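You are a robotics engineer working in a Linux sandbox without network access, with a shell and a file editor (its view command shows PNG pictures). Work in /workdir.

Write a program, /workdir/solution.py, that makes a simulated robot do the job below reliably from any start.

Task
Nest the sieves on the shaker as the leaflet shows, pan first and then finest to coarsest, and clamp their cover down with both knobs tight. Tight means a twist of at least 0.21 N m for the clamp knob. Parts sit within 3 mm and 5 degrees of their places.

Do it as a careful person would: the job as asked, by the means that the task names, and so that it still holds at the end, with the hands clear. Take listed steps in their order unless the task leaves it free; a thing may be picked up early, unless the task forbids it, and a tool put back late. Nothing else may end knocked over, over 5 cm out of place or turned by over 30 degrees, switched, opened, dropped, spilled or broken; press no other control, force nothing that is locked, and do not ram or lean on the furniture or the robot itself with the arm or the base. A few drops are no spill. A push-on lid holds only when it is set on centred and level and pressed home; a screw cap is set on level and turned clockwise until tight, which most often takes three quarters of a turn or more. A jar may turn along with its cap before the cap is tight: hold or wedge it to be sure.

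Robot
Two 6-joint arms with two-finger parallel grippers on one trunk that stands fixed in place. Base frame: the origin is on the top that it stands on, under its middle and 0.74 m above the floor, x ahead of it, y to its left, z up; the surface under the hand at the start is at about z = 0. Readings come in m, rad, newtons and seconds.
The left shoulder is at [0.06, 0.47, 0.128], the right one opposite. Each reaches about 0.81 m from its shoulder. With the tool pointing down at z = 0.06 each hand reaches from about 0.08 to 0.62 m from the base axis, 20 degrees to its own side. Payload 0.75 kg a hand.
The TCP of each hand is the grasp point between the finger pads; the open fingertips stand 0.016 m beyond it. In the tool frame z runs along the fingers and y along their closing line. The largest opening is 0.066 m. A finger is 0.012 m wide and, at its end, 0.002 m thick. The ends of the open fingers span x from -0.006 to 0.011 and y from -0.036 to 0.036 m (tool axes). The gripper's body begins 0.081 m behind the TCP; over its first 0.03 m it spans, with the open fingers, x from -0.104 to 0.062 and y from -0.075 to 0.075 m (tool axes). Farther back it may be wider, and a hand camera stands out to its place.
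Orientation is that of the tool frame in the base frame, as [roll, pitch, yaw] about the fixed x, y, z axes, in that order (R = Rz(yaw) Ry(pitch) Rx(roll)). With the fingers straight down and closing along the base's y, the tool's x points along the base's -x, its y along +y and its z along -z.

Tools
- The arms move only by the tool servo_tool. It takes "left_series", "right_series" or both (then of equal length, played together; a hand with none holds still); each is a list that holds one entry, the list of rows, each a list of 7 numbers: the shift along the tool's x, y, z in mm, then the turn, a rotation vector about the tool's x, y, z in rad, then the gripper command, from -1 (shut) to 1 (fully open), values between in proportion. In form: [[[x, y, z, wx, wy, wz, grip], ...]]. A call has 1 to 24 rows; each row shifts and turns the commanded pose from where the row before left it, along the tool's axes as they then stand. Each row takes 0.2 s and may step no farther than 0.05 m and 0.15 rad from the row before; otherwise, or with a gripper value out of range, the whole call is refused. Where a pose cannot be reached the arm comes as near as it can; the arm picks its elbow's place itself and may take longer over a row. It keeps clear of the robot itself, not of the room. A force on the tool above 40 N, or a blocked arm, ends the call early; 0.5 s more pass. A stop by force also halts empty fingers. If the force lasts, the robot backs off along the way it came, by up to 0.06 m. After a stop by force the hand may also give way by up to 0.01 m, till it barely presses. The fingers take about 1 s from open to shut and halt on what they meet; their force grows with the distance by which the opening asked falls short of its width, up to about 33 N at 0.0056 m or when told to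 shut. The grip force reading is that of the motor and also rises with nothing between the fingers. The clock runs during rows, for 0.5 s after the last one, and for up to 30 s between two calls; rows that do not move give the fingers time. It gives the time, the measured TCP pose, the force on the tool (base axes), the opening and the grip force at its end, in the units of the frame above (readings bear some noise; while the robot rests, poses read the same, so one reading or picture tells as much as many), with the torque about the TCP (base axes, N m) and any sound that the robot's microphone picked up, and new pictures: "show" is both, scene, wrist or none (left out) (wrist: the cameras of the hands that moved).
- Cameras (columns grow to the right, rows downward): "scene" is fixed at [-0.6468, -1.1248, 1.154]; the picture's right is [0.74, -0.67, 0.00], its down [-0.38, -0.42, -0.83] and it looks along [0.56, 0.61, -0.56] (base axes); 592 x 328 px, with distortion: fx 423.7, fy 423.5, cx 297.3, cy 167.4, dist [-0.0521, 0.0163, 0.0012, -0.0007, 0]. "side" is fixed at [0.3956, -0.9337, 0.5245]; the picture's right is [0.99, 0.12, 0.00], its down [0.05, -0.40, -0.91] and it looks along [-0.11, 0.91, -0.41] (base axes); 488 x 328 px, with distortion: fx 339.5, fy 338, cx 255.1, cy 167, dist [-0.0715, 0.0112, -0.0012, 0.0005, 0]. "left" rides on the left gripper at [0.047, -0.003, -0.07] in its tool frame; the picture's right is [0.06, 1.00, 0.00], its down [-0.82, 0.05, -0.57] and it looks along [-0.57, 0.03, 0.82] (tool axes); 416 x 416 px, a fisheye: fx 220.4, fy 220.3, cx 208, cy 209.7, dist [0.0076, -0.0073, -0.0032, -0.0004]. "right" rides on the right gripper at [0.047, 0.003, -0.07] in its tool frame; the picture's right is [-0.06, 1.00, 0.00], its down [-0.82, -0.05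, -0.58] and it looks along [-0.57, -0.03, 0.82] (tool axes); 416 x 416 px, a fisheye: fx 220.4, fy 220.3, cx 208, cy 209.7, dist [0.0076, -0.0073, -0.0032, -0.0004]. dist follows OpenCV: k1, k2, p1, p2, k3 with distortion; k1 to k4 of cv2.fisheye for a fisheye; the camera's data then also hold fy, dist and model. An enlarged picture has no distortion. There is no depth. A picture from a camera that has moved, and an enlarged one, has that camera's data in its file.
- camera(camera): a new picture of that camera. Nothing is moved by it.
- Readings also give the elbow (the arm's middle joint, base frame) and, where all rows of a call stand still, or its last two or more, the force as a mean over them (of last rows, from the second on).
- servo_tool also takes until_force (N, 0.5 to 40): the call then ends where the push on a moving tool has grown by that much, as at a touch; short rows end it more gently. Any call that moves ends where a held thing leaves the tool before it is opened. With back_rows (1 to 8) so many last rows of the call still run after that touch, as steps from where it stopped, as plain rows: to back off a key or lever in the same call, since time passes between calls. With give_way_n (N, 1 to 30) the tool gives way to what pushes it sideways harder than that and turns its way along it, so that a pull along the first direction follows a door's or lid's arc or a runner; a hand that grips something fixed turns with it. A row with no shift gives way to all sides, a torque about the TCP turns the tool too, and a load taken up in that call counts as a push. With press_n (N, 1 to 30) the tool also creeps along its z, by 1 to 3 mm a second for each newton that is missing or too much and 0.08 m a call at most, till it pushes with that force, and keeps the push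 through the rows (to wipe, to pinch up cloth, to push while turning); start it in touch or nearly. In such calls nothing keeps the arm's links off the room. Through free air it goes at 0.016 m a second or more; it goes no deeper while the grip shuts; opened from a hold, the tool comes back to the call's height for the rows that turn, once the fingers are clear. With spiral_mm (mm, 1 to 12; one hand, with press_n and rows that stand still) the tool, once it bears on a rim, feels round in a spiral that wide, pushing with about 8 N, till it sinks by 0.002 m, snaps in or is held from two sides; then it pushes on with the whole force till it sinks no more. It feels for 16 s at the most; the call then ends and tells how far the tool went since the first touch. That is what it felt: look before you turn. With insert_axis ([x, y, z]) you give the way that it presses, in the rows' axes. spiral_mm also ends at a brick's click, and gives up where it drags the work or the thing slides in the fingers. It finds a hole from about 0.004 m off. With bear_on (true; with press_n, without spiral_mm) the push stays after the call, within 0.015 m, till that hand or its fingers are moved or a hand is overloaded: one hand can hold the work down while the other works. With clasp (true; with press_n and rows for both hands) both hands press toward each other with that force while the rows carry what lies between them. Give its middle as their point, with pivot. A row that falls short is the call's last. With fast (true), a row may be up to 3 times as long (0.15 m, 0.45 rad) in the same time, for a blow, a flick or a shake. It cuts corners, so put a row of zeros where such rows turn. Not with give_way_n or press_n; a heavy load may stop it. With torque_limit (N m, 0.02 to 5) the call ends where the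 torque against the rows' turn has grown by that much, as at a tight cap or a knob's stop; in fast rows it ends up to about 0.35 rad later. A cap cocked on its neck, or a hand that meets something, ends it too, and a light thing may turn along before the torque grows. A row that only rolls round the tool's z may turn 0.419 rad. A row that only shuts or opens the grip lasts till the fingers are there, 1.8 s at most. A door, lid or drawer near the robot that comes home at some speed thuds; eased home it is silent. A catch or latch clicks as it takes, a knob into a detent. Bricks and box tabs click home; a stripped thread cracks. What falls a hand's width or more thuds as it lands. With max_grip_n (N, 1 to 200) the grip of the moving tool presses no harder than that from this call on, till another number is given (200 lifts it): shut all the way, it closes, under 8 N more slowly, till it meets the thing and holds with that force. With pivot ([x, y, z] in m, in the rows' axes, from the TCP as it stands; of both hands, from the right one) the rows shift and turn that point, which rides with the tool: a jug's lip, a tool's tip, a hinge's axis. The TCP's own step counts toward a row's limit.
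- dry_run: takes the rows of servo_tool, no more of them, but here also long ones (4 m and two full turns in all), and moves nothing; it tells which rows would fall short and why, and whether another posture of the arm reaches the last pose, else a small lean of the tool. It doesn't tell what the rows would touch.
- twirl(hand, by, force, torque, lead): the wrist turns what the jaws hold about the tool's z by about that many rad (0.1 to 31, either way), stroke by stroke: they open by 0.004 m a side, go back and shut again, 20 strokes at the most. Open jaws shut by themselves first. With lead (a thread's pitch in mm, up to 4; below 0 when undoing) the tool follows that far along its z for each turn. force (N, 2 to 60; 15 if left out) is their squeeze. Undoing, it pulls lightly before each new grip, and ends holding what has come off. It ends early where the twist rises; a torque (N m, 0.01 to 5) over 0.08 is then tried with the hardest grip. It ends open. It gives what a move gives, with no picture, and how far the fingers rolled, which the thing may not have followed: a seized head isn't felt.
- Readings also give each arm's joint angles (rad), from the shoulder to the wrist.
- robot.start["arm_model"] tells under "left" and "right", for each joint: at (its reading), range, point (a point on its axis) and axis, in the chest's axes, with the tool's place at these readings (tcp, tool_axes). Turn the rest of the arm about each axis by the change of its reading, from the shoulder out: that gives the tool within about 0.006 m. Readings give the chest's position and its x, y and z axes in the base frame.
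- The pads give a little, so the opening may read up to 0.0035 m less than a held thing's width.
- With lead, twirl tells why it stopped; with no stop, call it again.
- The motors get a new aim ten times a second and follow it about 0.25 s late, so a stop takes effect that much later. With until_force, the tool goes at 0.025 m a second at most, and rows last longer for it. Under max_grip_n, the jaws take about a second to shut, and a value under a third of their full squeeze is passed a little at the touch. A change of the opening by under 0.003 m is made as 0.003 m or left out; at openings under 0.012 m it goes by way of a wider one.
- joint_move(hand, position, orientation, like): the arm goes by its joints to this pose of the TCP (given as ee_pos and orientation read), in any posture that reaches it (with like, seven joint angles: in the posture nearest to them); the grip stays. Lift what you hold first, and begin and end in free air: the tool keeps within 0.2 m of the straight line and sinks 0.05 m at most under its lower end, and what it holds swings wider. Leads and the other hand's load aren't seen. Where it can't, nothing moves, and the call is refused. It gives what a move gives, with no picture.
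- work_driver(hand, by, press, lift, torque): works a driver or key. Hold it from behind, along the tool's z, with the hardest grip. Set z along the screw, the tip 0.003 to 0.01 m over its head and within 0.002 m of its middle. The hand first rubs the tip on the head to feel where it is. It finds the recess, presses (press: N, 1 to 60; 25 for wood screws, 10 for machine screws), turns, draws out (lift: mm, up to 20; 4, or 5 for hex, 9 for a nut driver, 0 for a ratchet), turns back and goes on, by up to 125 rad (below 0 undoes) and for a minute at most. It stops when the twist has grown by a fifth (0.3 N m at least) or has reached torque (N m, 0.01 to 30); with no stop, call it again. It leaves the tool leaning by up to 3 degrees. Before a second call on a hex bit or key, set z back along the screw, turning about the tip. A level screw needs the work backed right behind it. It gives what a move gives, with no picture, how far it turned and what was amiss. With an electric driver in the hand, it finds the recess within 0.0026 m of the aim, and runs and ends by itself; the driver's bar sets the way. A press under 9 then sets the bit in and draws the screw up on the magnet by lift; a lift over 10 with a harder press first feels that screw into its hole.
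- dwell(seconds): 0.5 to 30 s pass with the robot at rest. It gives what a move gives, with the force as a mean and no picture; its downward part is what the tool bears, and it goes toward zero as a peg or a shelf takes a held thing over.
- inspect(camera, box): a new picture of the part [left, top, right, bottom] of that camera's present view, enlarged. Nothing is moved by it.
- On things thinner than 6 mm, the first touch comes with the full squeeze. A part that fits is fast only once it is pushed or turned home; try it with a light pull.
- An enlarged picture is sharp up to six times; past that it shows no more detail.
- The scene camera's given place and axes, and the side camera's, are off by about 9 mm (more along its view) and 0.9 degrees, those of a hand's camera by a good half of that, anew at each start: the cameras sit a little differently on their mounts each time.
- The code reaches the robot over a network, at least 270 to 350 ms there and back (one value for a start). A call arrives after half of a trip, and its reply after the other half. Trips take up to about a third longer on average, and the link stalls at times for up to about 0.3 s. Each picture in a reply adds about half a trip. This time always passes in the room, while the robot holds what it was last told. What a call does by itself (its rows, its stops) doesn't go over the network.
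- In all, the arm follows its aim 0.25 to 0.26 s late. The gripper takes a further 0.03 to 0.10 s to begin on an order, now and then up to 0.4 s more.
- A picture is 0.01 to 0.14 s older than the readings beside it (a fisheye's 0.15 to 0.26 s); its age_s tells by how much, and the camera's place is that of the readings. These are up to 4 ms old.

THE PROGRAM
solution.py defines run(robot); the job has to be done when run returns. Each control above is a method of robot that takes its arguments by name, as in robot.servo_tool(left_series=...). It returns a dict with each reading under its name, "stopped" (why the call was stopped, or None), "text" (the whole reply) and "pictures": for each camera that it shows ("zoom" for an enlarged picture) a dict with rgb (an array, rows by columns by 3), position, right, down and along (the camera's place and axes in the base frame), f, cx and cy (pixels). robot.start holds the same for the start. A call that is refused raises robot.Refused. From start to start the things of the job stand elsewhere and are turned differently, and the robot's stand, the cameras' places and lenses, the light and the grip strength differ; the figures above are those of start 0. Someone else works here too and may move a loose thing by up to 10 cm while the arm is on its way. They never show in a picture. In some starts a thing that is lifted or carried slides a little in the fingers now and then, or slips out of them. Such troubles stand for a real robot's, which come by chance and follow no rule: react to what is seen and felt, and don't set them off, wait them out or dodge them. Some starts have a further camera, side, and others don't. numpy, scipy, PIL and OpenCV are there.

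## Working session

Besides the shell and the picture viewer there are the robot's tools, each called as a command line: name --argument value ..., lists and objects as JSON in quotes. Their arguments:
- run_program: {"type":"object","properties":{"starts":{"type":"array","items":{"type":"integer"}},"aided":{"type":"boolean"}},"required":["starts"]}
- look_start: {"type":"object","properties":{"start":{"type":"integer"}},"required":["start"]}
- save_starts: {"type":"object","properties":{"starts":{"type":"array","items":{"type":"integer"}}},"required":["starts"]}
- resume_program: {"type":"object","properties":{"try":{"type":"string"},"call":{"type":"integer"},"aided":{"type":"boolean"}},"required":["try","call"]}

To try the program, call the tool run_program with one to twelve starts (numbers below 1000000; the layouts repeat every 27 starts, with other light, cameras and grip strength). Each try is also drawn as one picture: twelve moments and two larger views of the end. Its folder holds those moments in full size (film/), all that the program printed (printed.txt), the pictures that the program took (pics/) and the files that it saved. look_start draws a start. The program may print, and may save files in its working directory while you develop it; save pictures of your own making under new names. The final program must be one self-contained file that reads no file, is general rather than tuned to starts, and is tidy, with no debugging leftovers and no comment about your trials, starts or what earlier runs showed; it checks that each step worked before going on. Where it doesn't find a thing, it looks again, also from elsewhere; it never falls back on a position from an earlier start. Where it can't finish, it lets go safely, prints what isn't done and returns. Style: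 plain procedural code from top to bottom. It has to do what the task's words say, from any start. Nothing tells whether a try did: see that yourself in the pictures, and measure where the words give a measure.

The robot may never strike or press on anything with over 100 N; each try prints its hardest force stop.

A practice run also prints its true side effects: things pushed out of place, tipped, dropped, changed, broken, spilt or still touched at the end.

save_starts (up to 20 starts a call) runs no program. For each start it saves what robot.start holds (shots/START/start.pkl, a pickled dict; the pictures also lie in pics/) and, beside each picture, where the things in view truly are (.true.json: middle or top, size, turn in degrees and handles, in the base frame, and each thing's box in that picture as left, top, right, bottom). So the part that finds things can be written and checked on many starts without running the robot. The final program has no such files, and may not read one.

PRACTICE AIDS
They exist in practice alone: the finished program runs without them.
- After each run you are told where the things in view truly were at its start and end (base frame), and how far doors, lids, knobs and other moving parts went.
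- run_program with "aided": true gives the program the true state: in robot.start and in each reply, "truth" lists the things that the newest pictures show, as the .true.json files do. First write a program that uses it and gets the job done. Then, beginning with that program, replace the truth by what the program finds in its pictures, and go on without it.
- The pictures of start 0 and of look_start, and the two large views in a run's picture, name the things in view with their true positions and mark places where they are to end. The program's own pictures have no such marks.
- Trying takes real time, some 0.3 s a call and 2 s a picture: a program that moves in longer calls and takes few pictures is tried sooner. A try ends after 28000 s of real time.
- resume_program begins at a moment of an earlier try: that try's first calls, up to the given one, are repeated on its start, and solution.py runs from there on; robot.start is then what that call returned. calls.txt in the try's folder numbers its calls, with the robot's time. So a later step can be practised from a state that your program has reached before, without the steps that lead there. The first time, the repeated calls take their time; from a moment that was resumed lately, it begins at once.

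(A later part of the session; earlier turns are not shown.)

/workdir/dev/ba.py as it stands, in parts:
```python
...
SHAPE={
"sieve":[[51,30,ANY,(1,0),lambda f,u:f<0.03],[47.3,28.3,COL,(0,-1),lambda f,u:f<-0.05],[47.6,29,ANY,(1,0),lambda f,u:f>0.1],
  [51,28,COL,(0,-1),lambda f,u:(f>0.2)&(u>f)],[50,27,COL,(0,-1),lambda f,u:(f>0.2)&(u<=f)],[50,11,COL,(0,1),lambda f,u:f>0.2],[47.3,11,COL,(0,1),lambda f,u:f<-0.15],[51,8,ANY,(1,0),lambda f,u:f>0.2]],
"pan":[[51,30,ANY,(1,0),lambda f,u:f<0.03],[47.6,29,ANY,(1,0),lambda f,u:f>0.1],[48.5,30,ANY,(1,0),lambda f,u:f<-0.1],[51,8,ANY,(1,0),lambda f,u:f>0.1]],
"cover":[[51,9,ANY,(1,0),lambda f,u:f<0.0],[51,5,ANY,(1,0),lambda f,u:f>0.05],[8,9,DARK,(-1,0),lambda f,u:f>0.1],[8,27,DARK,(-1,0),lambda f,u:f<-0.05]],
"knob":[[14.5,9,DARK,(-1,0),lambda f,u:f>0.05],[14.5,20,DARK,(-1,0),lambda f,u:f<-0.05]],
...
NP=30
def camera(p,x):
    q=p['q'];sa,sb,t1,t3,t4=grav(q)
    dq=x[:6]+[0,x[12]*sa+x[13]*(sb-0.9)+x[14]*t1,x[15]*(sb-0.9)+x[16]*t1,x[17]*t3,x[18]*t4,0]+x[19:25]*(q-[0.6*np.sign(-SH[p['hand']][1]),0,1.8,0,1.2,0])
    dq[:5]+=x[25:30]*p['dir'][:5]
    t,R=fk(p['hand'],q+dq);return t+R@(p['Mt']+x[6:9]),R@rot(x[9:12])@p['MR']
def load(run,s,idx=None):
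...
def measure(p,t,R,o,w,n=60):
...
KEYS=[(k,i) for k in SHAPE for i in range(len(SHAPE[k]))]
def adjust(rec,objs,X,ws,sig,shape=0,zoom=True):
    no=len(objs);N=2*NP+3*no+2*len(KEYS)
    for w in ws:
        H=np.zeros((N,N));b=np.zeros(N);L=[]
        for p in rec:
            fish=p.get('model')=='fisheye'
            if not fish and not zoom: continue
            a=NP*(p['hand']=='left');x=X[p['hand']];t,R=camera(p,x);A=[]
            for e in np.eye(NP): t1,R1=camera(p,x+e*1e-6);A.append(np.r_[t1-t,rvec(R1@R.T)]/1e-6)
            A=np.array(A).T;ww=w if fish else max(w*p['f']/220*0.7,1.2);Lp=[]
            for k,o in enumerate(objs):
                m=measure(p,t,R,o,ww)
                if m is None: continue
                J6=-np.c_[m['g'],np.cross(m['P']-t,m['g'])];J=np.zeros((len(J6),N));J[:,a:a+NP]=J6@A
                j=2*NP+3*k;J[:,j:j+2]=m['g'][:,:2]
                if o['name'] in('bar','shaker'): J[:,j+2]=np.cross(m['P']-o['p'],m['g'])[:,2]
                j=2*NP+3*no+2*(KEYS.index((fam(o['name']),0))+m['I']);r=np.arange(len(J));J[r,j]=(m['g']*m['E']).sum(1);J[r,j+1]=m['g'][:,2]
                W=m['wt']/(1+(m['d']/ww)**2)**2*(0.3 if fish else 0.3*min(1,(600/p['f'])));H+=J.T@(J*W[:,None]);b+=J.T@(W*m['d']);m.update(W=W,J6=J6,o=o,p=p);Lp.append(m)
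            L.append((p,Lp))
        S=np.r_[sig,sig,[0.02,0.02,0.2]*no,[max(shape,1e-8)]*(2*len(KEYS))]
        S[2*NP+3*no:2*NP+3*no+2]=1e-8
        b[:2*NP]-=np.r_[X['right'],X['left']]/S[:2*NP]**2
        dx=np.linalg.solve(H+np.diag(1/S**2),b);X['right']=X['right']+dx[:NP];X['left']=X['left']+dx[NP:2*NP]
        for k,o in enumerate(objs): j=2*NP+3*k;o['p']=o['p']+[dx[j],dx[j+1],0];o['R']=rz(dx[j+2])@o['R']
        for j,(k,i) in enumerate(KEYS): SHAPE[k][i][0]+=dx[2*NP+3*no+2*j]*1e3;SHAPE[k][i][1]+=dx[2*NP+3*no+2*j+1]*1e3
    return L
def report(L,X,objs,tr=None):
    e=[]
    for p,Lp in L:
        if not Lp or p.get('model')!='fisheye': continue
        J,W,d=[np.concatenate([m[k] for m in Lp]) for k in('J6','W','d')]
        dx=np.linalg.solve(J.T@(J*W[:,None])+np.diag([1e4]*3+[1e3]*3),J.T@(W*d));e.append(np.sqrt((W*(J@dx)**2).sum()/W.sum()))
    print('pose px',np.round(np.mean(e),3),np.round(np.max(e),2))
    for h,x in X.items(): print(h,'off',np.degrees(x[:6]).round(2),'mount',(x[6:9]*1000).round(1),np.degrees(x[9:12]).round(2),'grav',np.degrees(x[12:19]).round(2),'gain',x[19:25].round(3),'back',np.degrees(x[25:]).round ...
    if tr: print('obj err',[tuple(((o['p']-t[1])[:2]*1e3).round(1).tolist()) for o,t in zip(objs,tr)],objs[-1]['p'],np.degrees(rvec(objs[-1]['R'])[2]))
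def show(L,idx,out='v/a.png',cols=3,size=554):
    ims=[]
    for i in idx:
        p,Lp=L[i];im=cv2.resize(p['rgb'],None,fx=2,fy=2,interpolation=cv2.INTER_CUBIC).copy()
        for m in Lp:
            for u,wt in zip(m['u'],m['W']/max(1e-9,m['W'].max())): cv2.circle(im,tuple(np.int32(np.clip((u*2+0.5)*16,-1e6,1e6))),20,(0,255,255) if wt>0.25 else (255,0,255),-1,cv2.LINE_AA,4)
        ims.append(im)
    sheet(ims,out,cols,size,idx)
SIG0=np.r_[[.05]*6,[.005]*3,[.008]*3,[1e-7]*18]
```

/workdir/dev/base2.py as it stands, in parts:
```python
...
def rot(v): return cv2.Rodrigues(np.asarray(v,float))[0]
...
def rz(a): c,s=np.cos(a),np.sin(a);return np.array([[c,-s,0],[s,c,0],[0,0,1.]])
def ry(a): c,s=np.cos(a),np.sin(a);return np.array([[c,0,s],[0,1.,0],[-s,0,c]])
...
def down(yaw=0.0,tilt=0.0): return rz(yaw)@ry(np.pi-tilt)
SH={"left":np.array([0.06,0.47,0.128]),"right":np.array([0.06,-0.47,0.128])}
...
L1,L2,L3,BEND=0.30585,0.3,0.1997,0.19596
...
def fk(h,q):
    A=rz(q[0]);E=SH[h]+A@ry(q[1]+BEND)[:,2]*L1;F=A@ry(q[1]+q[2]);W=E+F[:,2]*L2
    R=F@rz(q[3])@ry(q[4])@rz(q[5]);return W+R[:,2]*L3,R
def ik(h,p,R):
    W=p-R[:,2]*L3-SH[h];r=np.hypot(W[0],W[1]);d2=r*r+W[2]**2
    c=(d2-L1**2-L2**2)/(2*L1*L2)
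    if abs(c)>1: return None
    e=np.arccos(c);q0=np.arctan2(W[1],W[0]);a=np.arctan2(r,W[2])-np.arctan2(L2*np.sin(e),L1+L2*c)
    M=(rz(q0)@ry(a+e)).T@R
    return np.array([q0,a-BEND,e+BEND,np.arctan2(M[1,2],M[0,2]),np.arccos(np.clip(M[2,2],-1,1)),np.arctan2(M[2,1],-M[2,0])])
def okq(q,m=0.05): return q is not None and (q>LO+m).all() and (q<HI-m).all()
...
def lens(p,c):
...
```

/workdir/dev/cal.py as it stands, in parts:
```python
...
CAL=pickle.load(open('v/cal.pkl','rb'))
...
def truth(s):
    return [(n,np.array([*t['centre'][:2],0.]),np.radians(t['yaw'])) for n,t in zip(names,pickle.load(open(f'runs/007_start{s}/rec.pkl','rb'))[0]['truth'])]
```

View /workdir/v/a.png

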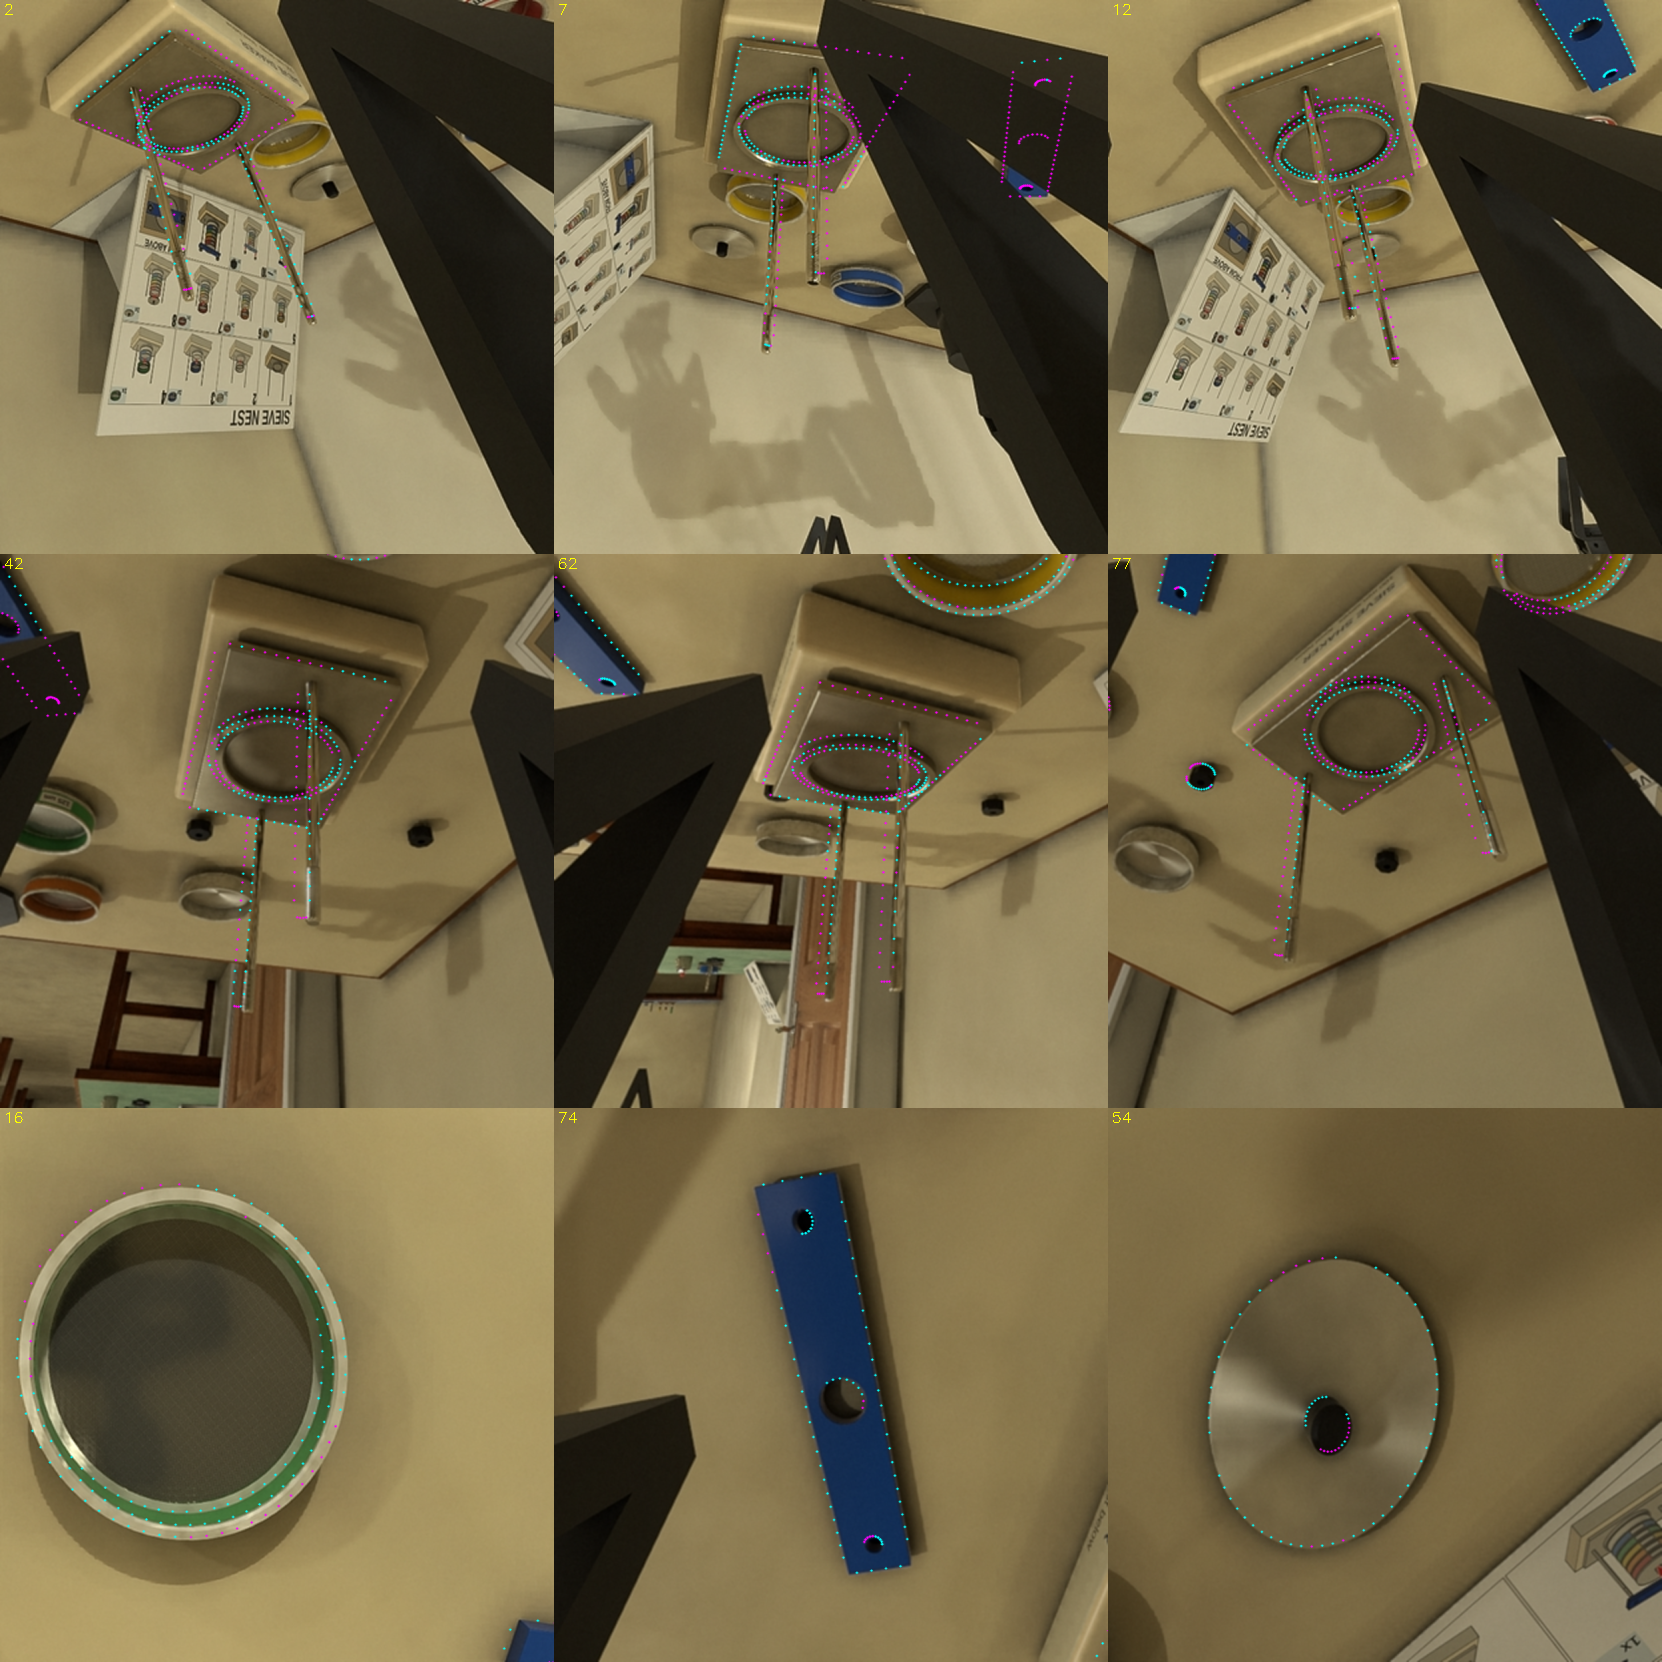

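```bash
cd /workdir; python3 - <<'E'
s=open('dev/ba.py').read()
s=s.replace("NP=30","NP=38")
s=s.replace("t,R=fk(p['hand'],q+dq);return","t,R=fk(p['hand'],q+dq);q=q+dq;t=t+rz(q[0])@(ry(q[1]+BEND)[:,2]*x[35]+ry(q[1]+q[2])[:,2]*x[36]+[x[37],0,0]);Q=rot([x[33],x[34],0]);s=SH[p['hand']];t=s+Q@(t-s)+x[30:33];R=Q@R\n    return")
s=s.replace("x[25:]).round(2))","x[25:30]).round(2),'base',(x[30:33]*1e3).round(1),np.degrees(x[33:35]).round(2),'len',(x[35:]*1e3).round(1))")
s=s.replace("[1e-7]*18]","[1e-7]*26]").replace("/W.sum()))","/(W.sum()+1e-9)))")
s=s.replace("shape=0,zoom=True):","shape=0,zoom=True,tr=None):").replace("        dx=np.linalg.solve(H+np.diag(1/S**2),b)","""        for k,t in enumerate(tr or []): j=2*NP+3*k;S[j:j+2]=0.0004;b[j:j+2]+=(t[1]-objs[k]['p'])[:2]/0.0004**2
        dx=np.linalg.solve(H+np.diag(1/S**2),b)""")
open('dev/ba.py','w').write(s)
E
cat > dev/t14.py <<'E'
exec(open('dev/ba.py').read())
rec=load('009',0);tr=truth(0);X,objs=pickle.load(open('v/x0.pkl','rb'));X={h:np.r_[x,np.zeros(8)] for h,x in X.items()}
objs[-1]['p']=np.array([0.450,0.045,0]);SHAPE['shaker'][5][0]=SHAPE['shaker'][6][0]=62
sig=SIG0.copy();sig[12:19]=0.02
L=adjust(rec,objs,X,(2,1.5,1.5,1,1,1),sig,shape=0.0005);report(L,X,objs,tr)
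sig[30:33]=0.01;sig[33:35]=0.01
L=adjust(rec,objs,X,(1,1,1,1,1,.7,.7,.7),sig,shape=0.0005);report(L,X,objs,tr)
for k in SHAPE: print(k,[tuple(np.round(r[:2],1).tolist()) for r in SHAPE[k]])
pickle.dump((X,objs,{k:[r[:2] for r in v] for k,v in SHAPE.items()}),open('v/x1.pkl','wb'))
show(L,[2,7,12,42,62,77,16,74,54])
E
time python3 dev/t14.py
```

```text
pose px 0.197 0.31
right off [-0.76 -0.38 -0.16  3.46 -3.84  1.84] mount [-0.1 -5.2  4.2] [-0.15 -0.29  0.08] grav [ 0.1   0.55 -0.29 -0.31  0.21  0.04  0.1 ] gain [-0.  0.  0. -0. -0.  0.] back [ 0.  0. -0.  0.  0.] base [ 0.  0. -0.] [0. 0.] len [ 0. -0. -0.]
left off [ 0.27 -0.03 -0.09  1.21 -1.72  0.27] mount [-3.8  4.5  3.3] [ 0.46 -0.05 -0.02] grav [ 0.01 -0.13 -0.19  0.11  0.37  0.13 -0.11] gain [ 0. -0. -0.  0.  0.  0.] back [ 0. -0. -0. -0.  0.] base [-0. -0.  0.] [-0.  0.] len [-0.  0.  0.]
obj err [(14.0, 4.1), (5.8, 1.1), (12.4, 2.5), (9.0, 3.9), (13.6, 1.9), (8.1, 0.8), (5.9, 3.9), (9.9, 0.9), (12.0, 5.9), (11.8, 3.4)] [0.4462 0.044  0.    ] 0.19544576843963968
pose px 0.181 0.27
right off [-0.69 -0.36 -0.09  3.44 -3.88  1.85] mount [-0.6 -5.1  4.1] [-0.12 -0.21  0.08] grav [ 0.16  0.86 -0.01 -0.34  0.17  0.05  0.02] gain [ 0.  0.  0.  0. -0. -0.] back [ 0.  0. -0. -0.  0.] base [ 0.3 -0.   0.2] [0.16 0.17] len [ 0. -0. -0.]
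left off [ 0.25 -0.09 -0.07  1.2  -1.71  0.28] mount [-3.8  4.2  3. ] [ 0.41 -0.06 -0.02] grav [ 0.03 -0.12 -0.14  0.14  0.26  0.09 -0.06] gain [ 0. -0. -0.  0.  0.  0.] back [ 0. -0. -0. -0.  0.] base [-0.3 -0.   0.1] [0.08 0.1 ] len [-0.  0.  0.]
obj err [(13.4, 4.6), (5.2, 1.3), (12.1, 2.8), (8.2, 3.9), (13.4, 2.3), (7.4, 0.9), (5.3, 3.8), (9.2, 1.3), (10.7, 6.5), (11.5, 3.8)] [0.4446 0.044  0.    ] 0.5503219619756656
sieve [(51.0, 30.0), (47.1, 26.6), (47.0, 29.0), (50.2, 26.8), (50.5, 26.7), (50.3, 11.9), (46.7, 11.5), (50.4, 7.0)]
pan [(50.9, 30.1), (47.7, 30.3), (46.8, 29.2), (50.8, 8.1)]
cover [(51.0, 8.8), (50.9, 5.1), (8.9, 9.4), (8.8, 25.8)]
knob [(14.2, 8.0), (14.3, 19.4)]
shaker [(47.6, 72.4), (46.7, 68.6), (47.2, 72.7), (53.6, 74.4), (53.9, 65.6), (62.1, 64.9), (61.3, 62.9), (94.1, 65.1), (94.0, 56.1), (79.9, 0.0), (4.0, 238.2)]
bar [(95.6, 11.6), (94.8, -1.3), (18.3, 10.7), (16.8, 4.3), (80.0, 0.5), (4.3, 11.5), (11.1, 12.2)]
real	0m28.902s
user	0m52.983s
sys	0m0.487s
```

View /workdir/v/a.png

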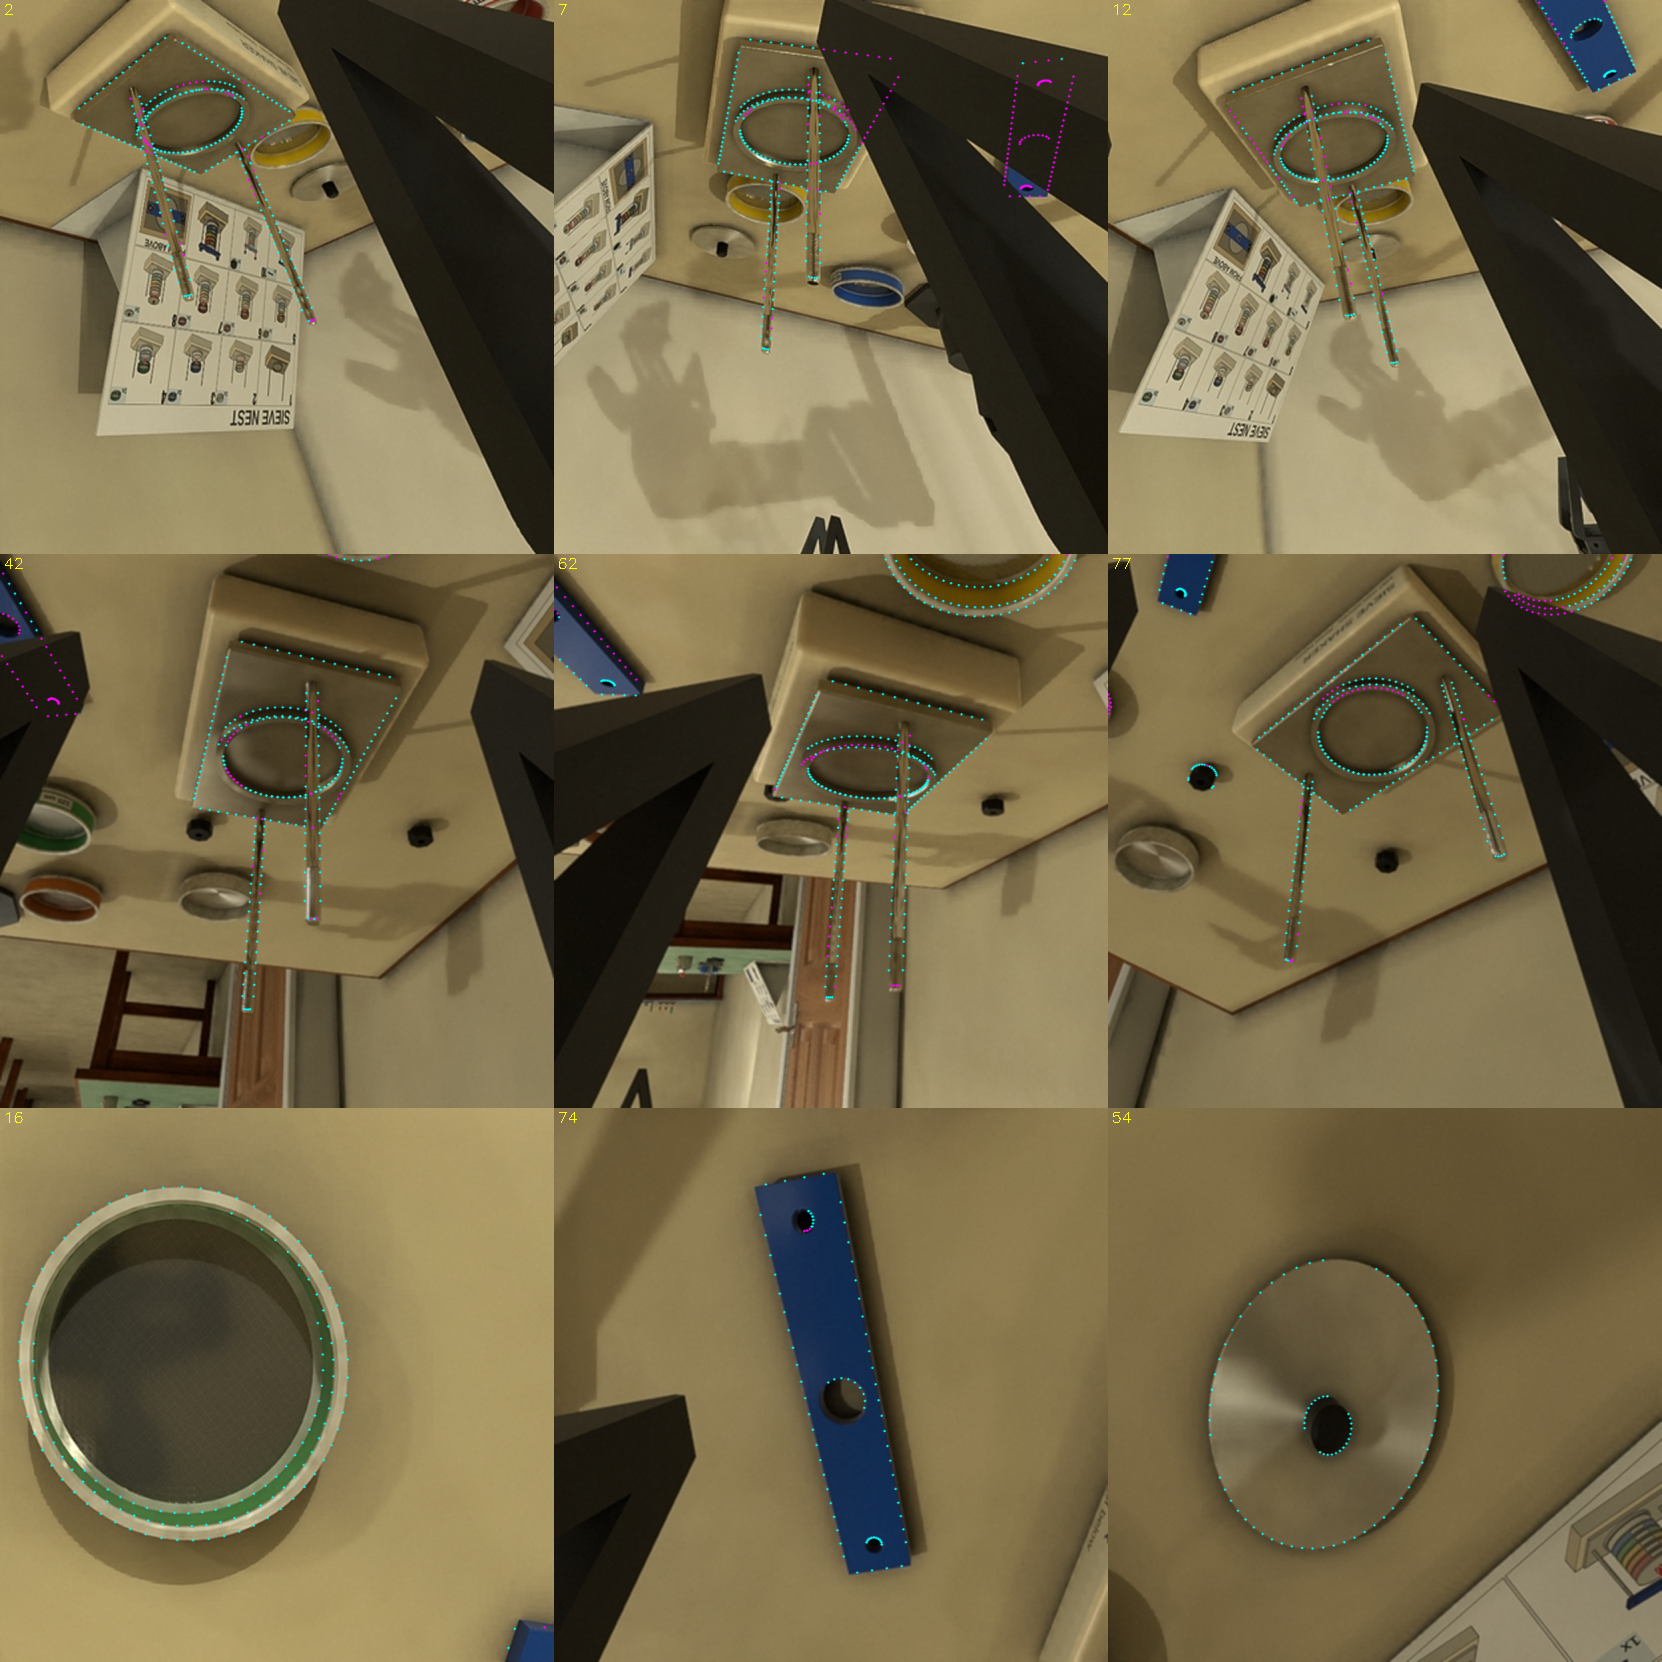

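```bash
cd /workdir; cat > dev/t15.py <<'E'
exec(open('dev/ba.py').read())
import copy
rec=load('009',0);tr=truth(0);X0,objs0,sh=pickle.load(open('v/x1.pkl','rb'))
for k in sh:
    for r,v in zip(SHAPE[k],sh[k]): r[:2]=v
SHAPE['shaker'][0][:2]=54,73;SHAPE['shaker'][1][:2]=47,73;SHAPE['shaker'][2][:2]=47,73;SHAPE['shaker'][3][:2]=54,73
def zres(X,objs):
    E=[]
    for p in rec:
        if p['tag'] not in('z1','z2','z3','z4','z5','z6','z7'): continue
        o=dict(objs[int(p['tag'][1:])]);t,R=camera(p,X[p['hand']]);p0=o['p'].copy()
        for w in(3,2,1.5,1.5):
            m=measure(p,t,R,o,w,120)
            if m is None: break
            W=m['wt']/(1+(m['d']/w)**2)**2;J=m['g'];o['p']=o['p']+np.linalg.solve(J.T@(J*W[:,None])+np.eye(3)*1e5,J.T@(W*m['d']))
        else:
            v=(p0-t)/np.linalg.norm(p0-t);e=(o['p']-p0)*1e3;E.append((np.linalg.norm(e-v*(e@v)),e@v))
    E=np.array(E);print('  lateral mm',E[:,0].round(1),'rms',np.sqrt((E[:,0]**2).mean()).round(2),'depth',E[:,1].mean().round(2),E[:,1].std().round(2))
for nm,sl in(('offsets',[]),('grav',[slice(12,19)]),('back',[slice(25,30)]),('all',[slice(12,30),slice(33,38)])):
    sig=SIG0.copy();X={h:x*(sig>1e-6) for h,x in X0.items()};objs=copy.deepcopy(objs0)
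    for s in sl: sig[s]=0.01
    L=adjust(rec,objs,X,(2,1.5,1.5,1,1,1,1,1),sig);print(nm);report(L,X,objs,tr);zres(X,objs)
E
time python3 dev/t15.py
```

```text
offsets
pose px 0.197 0.31
right off [-0.77 -0.21 -0.19  3.47 -3.87  1.85] mount [-0.3 -5.6  3.7] [-0.22 -0.25  0.09] grav [-0.  0.  0.  0.  0. -0.  0.] gain [ 0. -0.  0.  0. -0. -0.] back [ 0.  0. -0.  0.  0.] base [ 0.  0. -0.] [0. 0.] len [ 0. -0.  0.]
left off [ 0.27 -0.04  0.16  1.21 -1.9   0.29] mount [-4.2  4.3  2.3] [ 0.41  0.01 -0.02] grav [-0.  0.  0.  0.  0.  0.  0.] gain [ 0. -0.  0. -0. -0.  0.] back [ 0. -0. -0.  0.  0.] base [-0. -0. -0.] [0. 0.] len [-0.  0.  0.]
obj err [(14.0, 4.1), (5.7, 1.3), (12.4, 2.5), (8.8, 4.0), (13.5, 1.9), (8.0, 0.9), (5.7, 3.9), (9.8, 1.2), (12.1, 6.2), (12.1, 3.6)] [0.4454 0.0439 0.    ] 0.5236318359503495
  lateral mm [0.2 0.1 0.  0.2 0.2 0.9 0.1 0.3 0.1 0.2 0.3 0.2 0.2 0.4 0.2 0.1 0.3 0.2 0.2 0.3 0.2 0.3] rms 0.29 depth -0.15 0.47
grav
pose px 0.195 0.3
right off [-0.75 -0.24 -0.21  3.46 -3.86  1.85] mount [-0.6 -5.8  3.9] [-0.24 -0.23  0.09] grav [ 0.06  0.26  0.03 -0.03  0.23 -0.03 -0.16] gain [ 0.  0.  0. -0. -0. -0.] back [ 0.  0. -0. -0.  0.] base [0. 0. 0.] [0. 0.] len [ 0. -0. -0.]
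left off [ 0.29  0.   -0.08  1.2  -1.72  0.28] mount [-3.9  4.2  3.3] [ 0.41 -0.03 -0.02] grav [ 0.02 -0.12 -0.08  0.13  0.26  0.14 -0.04] gain [ 0. -0. -0.  0.  0.  0.] back [ 0. -0. -0.  0.  0.] base [-0. -0.  0.] [0. 0.] len [-0.  0.  0.]
obj err [(14.1, 4.4), (5.7, 1.3), (12.6, 2.7), (8.8, 4.1), (13.7, 2.1), (8.1, 0.9), (5.7, 4.0), (9.9, 1.2), (12.2, 6.5), (12.2, 3.7)] [0.4454 0.044  0.    ] 0.5550827729143477
  lateral mm [0.2 0.1 0.1 0.3 0.3 0.9 0.1 0.1 0.  0.2 0.2 0.1 0.2 0.4 0.1 0.1 0.3 0.3 0.2 0.4 0.1 0.2] rms 0.28 depth -0.08 0.45
back
pose px 0.195 0.31
right off [-0.76 -0.19 -0.2   3.46 -3.86  1.87] mount [-0.1 -5.6  3.6] [-0.21 -0.28  0.09] grav [-0.  0.  0.  0.  0. -0.  0.] gain [-0. -0.  0.  0. -0.  0.] back [ 0.01 -0.   -0.02  0.    0.01] base [ 0.  0. -0.] [0. 0.] len [ 0. -0.  0.]
left off [ 0.3  -0.06  0.15  1.19 -1.89  0.33] mount [-4.2  4.1  2.5] [ 0.4   0.   -0.02] grav [-0.  0.  0.  0.  0.  0.  0.] gain [ 0. -0.  0. -0. -0.  0.] back [-0.   -0.03 -0.02 -0.   -0.01] base [-0. -0. -0.] [0. 0.] len [-0.  0.  0.]
obj err [(13.9, 4.0), (5.7, 1.1), (12.4, 2.4), (8.8, 3.9), (13.4, 1.8), (7.9, 0.9), (5.8, 3.8), (9.8, 1.2), (12.1, 6.3), (12.1, 3.6)] [0.4453 0.0438 0.    ] 0.5173002795718629
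  lateral mm [0.2 0.2 0.1 0.2 0.1 0.8 0.1 0.3 0.1 0.1 0.2 0.1 0.2 0.3 0.2 0.1 0.1 0.2 0.1 0.3 0.2 0.2] rms 0.26 depth -0.11 0.49
all
pose px 0.188 0.27
right off [-0.67  0.06 -0.47  3.38 -3.7   1.9 ] mount [-0.3 -5.5  4.4] [-0.14 -0.25  0.09] grav [-0.08  0.39 -0.07  0.03  0.3   0.12 -0.11] gain [ 0.002  0.003  0.001  0.002 -0.     0.   ] back [ 0.    0.01 -0.03 -0.01 -0.01] base [ 0.  0. -0.] [0.28 0.11] len [ 0.1  0.1 -1. ]
left off [ 0.28 -0.28  0.23  1.2  -1.7   0.29] mount [-3.6  3.9  3.4] [ 0.34 -0.09 -0.02] grav [ 0.11 -0.21  0.08  0.07 -0.09  0.25  0.15] gain [ 0.002  0.001  0.     0.003 -0.001  0.002] back [-0.   -0.02 -0.02 -0.01  0.  ] base [-0. -0. -0.] [0.01 0.11] len [0.6 0.6 0.4]
obj err [(13.2, 4.1), (5.1, 1.6), (12.0, 2.5), (8.4, 4.1), (13.3, 1.9), (7.5, 1.2), (5.2, 4.2), (9.2, 1.4), (10.9, 6.2), (11.7, 3.6)] [0.4449 0.0439 0.    ] 0.5468626010170137
  lateral mm [0.1 0.3 0.1 0.2 0.2 0.5 0.1 0.  0.  0.3 0.2 0.1 0.1 0.2 0.1 0.1 0.1 0.3 0.  0.4 0.2 0.1] rms 0.21 depth -0.22 0.41
real	0m55.508s
user	1m44.750s
sys	0m0.422s
```

```bash
cd /workdir; df -h . | tail -1; du -sh runs; python3 - <<'E'
import json,glob,numpy as np
for s in range(27):
    T={}
    for f in glob.glob(f'shots/{s}/pics/*.true.json'):
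        d=json.load(open(f));d=d if isinstance(d,list) else d.get('things',d)
        for t in d: T[(t['name'],tuple(t['centre']))]=t
    o=[]
    for (n,c),t in T.items():
        if n in('leaflet','clamp bar','clamp knob'): o.append((n[-4:],round(c[0],2),round(c[1],2))+((t['yaw'],) if n!='clamp knob' else ())+((t['size'],) if n=='leaflet' and s<2 else ()))
    print(s,sorted(o))
E
cat > dev/t16.py <<'E'
exec(open('dev/cal.py').read())
rng=np.random.default_rng(2);h='right';_,Mt,MR=CAL[0,h];P=dict(model='fisheye',dist=[0,0,0,0],f=220,cx=208,cy=208)
pts=np.array([[.22,-.15,.02],[.27,-.33,.02],[.2,.05,.01],[.2,.25,.02],[.4,.26,.02],[.48,-.28,.02],[.43,.03,.07]])
G=np.array([[x,y,.01] for x in np.arange(0,.69,.04) for y in np.arange(-.52,.14,.04) if np.hypot(x-.06,y+.47)>.13 and np.hypot(x,y)>.08 and np.hypot(x-.06,y+.47)<.8])
def cam(q,x): p,R=fk(h,q+x[:6]);return p+R@(Mt+x[6:9]),R@rot(x[9:12])@MR
def see(q,X,x=np.zeros(12)):
    t,R=cam(q,x);U=lens(P,(X-t)@R);return U,(np.hypot(*(U-208).T)<190)&(U[:,1]>25)&((U[:,1]<140)|(abs(U[:,0]-219)<45+0.1*(U[:,1]-140)))&(np.linalg.norm(X-t,axis=1)<0.62)
def safe(q):
    p,R=fk(h,q)
    for L in([0,0,0.02],[0.07,0,-0.08],[-0.1,0,-0.08],[0,0.075,-0.08],[0,-0.075,-0.08],[0,0,-0.24]):
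        X=p+R@L
        if X[2]<0.15 or ((X[0]>0.42 or (X[0]>0.2 and X[1]>-0.25)) and X[2]<0.3) or X[1]>-0.06 or X[1]<-0.57 or X[0]<0.08 or X[0]>0.52 or np.hypot(X[0],X[1])<0.17: return False
    return True
C=[]
while len(C)<2500:
    az=rng.uniform(-0.1,1.4);r=rng.uniform(0.2,0.5);p=SH[h]+[r*np.cos(az),r*np.sin(az),0];p[2]=rng.uniform(0.17,0.4)
    q=ik(h,p,down(az+rng.uniform(-1.5,1.5),rng.uniform(-0.3,0.7))@rot([rng.normal()*0.2,0,0]))
    if not okq(q,0.12) or q[2]<0.9 or q[1]<-0.45 or abs(q[3])>1.2 or q[4]<0.6 or abs(q[5])>2 or not safe(q): continue
    q=q.round(2);U,v=see(q,pts)
    if v[:5].sum()<2: continue
    J=np.zeros((len(pts),2,12+2*len(pts)))
    for k in range(12): J[:,:,k]=(see(q,pts,np.eye(12)[k]*1e-5)[0]-U)/1e-5
    for k in range(2):
        D=(see(q,pts+np.eye(3)[k]*1e-5)[0]-U)/1e-5
        for i in range(len(pts)): J[i,:,12+2*i+k]=D[i]
    J=J[v].reshape(-1,J.shape[2]);C.append((q,J.T@J/0.4**2,see(q,G)[1],v[6]))
H0=np.diag(1/np.r_[[.05]*6,[.005]*3,[.008]*3,[.1]*14]**2)
W=[]
for p,R,i in((np.array([.4,0,.15]),down(1,.55),6),(np.array([.27,-.33,.03]),down(0,.5),1),(np.array([.48,-.28,.03]),down(.5,.5),5)):
    q=ik(h,p,R);J=np.zeros((3,26))
    for k in range(6): J[:,k]=(fk(h,q+np.eye(6)[k]*1e-5)[0]-p)/1e-5
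    J[:2,12+2*i:14+2*i]=-np.eye(2);W.append(J)
W=np.vstack(W)
def cost(I):
    H=H0+sum(C[i][1] for i in I);n=sum(C[i][2].astype(int) for i in I)
    return np.sqrt(np.trace(W@np.linalg.solve(H,W.T))/3)*1e3+6*np.mean(np.array([3,1,0.3,0])[np.minimum(n,3)])+0.3*max(0,4-sum(C[i][3] for i in I))
I=list(rng.integers(0,len(C),8))
for it in range(4):
    for k in range(8): I[k]=min(range(len(C)),key=lambda j:cost(I[:k]+[j]+I[k+1:]))
    print(cost(I))
n=sum(C[i][2].astype(int) for i in I);print(np.bincount(n),G[n<2][:,:2].tolist(),sum(C[i][3] for i in I))
import itertools
Q=[C[i][0] for i in I];home=ik(h,np.array([.25,-.47,.3]),down(0,0.2));print(home)
D=np.array([[np.abs(a-b).max()+10*(not all(safe(a+(b-a)*t) for t in np.linspace(0,1,12))) for b in Q+[home]] for a in Q+[home]])
best=min(itertools.permutations(range(8)),key=lambda o:sum(D[a,b] for a,b in zip((8,)+o,o+(8,))));print([D[a,b] for a,b in zip((8,)+best,best+(8,))])
for i in best: print(Q[i].tolist(),fk(h,Q[i])[0])
E
time python3 dev/t16.py
```

```text
/dev/vda        252G  1.7G   80G   3% /
235M	runs
0 [(' bar', 0.21, 0.06, 113.0), ('knob', 0.39, -0.17), ('knob', 0.64, -0.11)]
1 [(' bar', 0.21, 0.04, 101.0), ('flet', 0.66, 0.35, -91.0, [0.42, 0.193, 0.265]), ('knob', 0.17, -0.12), ('knob', 0.56, -0.09)]
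2 [(' bar', 0.59, -0.0, -101.0), ('flet', 0.65, 0.34, -84.0), ('knob', 0.17, -0.01), ('knob', 0.56, -0.17)]
3 [(' bar', 0.18, 0.08, 144.0), ('knob', 0.14, -0.15), ('knob', 0.41, -0.16)]
4 [(' bar', 0.22, 0.13, -22.0), ('knob', 0.49, -0.15), ('knob', 0.58, 0.05)]
5 [(' bar', 0.24, 0.1, -131.0), ('flet', 0.66, 0.38, -87.0), ('knob', 0.41, -0.15), ('knob', 0.51, -0.2)]
6 [(' bar', 0.21, 0.01, 35.0), ('flet', 0.66, 0.42, -93.0), ('knob', 0.33, -0.15), ('knob', 0.63, -0.23)]
7 [(' bar', 0.23, 0.0, 13.0), ('knob', 0.32, -0.29), ('knob', 0.37, -0.3)]
8 [(' bar', 0.17, 0.0, -49.0), ('flet', 0.67, 0.37, -93.0), ('knob', 0.32, 0.08), ('knob', 0.65, -0.09)]
9 [(' bar', 0.16, -0.01, -108.0), ('knob', 0.3, 0.04), ('knob', 0.33, -0.06)]
10 [(' bar', 0.21, 0.01, -145.0), ('flet', 0.66, 0.38, -91.0), ('knob', 0.48, -0.22), ('knob', 0.57, -0.09)]
11 [(' bar', 0.23, -0.01, -56.0), ('knob', 0.47, -0.28), ('knob', 0.53, -0.18)]
12 [(' bar', 0.12, 0.03, 110.0), ('knob', 0.33, -0.12), ('knob', 0.57, -0.09)]
13 [(' bar', 0.21, -0.26, -95.0), ('flet', 0.56, 0.34, -89.0), ('knob', 0.08, 0.08), ('knob', 0.45, 0.03)]
14 [(' bar', 0.26, -0.01, -120.0), ('flet', 0.65, 0.45, -97.0), ('knob', 0.23, -0.16), ('knob', 0.46, -0.11)]
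15 [(' bar', 0.25, 0.04, -95.0), ('flet', 0.62, 0.31, -92.0), ('knob', 0.33, -0.17), ('knob', 0.42, -0.17)]
16 [(' bar', 0.21, 0.06, -147.0), ('knob', 0.42, -0.17), ('knob', 0.48, -0.12)]
17 [(' bar', 0.27, 0.08, 122.0), ('knob', 0.44, -0.06), ('knob', 0.59, -0.01)]
18 [(' bar', 0.25, 0.02, -90.0), ('knob', 0.39, -0.38), ('knob', 0.59, -0.1)]
19 [(' bar', 0.2, 0.07, 73.0), ('flet', 0.67, 0.42, -90.0), ('knob', 0.29, -0.01), ('knob', 0.3, 0.05)]
20 [(' bar', 0.24, 0.04, 75.0), ('flet', 0.62, 0.44, -93.0), ('knob', 0.34, -0.22), ('knob', 0.43, -0.14)]
21 [(' bar', 0.16, 0.03, -128.0), ('knob', 0.28, 0.09), ('knob', 0.32, -0.12)]
22 [(' bar', 0.23, -0.0, 38.0), ('flet', 0.67, 0.41, -89.0), ('knob', 0.32, -0.16), ('knob', 0.47, -0.15)]
23 [(' bar', 0.22, 0.05, -120.0), ('knob', 0.13, -0.09), ('knob', 0.2, -0.12)]
24 [(' bar', 0.5, -0.2, 166.0), ('flet', 0.68, 0.42, -89.0), ('knob', 0.42, -0.12)]
25 [(' bar', 0.21, 0.04, -158.0), ('flet', 0.66, 0.4, -87.0), ('knob', 0.53, -0.22), ('knob', 0.57, -0.07)]
26 [(' bar', 0.21, -0.01, -62.0), ('flet', 0.67, 0.4, -88.0), ('knob', 0.17, -0.14), ('knob', 0.6, 0.02)]
2.4059340364605193
2.3038444482055156
2.3038444482055156
2.3038444482055156
[  0  18  41 105  51  40  15] [[0.0, 0.11999999999999966], [0.04, 0.11999999999999966], [0.56, -0.52], [0.6, -0.52], [0.6, 0.07999999999999963], [0.6, 0.11999999999999966], [0.64, -0.04000000000000026], [0.64, -2.220446049250313e-16], [0.64, 0.0399999999999997], [0.64, 0.07999999999999963], [0.68, -0.52], [0.68, -0.4000000000000001], [0.68, -0.24000000000000016], [0.68, -0.1600000000000002], [0.68, -0.12000000000000022], [0.68, -0.08000000000000024], [0.68, -0.04000000000000026], [0.68, -2.220446049250313e-16]] 5
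[ 0.     -0.6525  1.9074  0.      1.6867  0.    ]
[np.float64(0.8874242117412916), np.float64(1.63), np.float64(0.7), np.float64(0.5), np.float64(0.67), np.float64(0.6), np.float64(1.26), np.float64(0.85), np.float64(1.02)]
[0.68, 0.23, 1.02, 0.26, 1.47, -0.8] [ 0.4094 -0.1217  0.3252]
[0.3, 0.21, 0.97, 0.31, 2.08, 0.83] [ 0.3991 -0.3094  0.3327]
[1.0, 0.0, 1.24, 0.35, 1.68, 1.17] [ 0.2098 -0.1107  0.342 ]
[1.01, -0.27, 1.74, 0.27, 1.73, 1.33] [ 0.1556 -0.2189  0.2709]
[0.59, -0.26, 1.63, 0.37, 1.88, 0.66] [ 0.2297 -0.2736  0.3071]
[1.19, -0.29, 1.7, -0.13, 1.95, 0.07] [ 0.1655 -0.2711  0.2871]
[0.55, -0.06, 1.32, -0.28, 2.02, -1.19] [ 0.3395 -0.3569  0.3317]
[-0.29, -0.44, 2.17, 0.57, 1.36, -1.02] [ 0.3177 -0.4369  0.2083]
real	0m10.562s
user	0m10.477s
sys	0m0.131s
```

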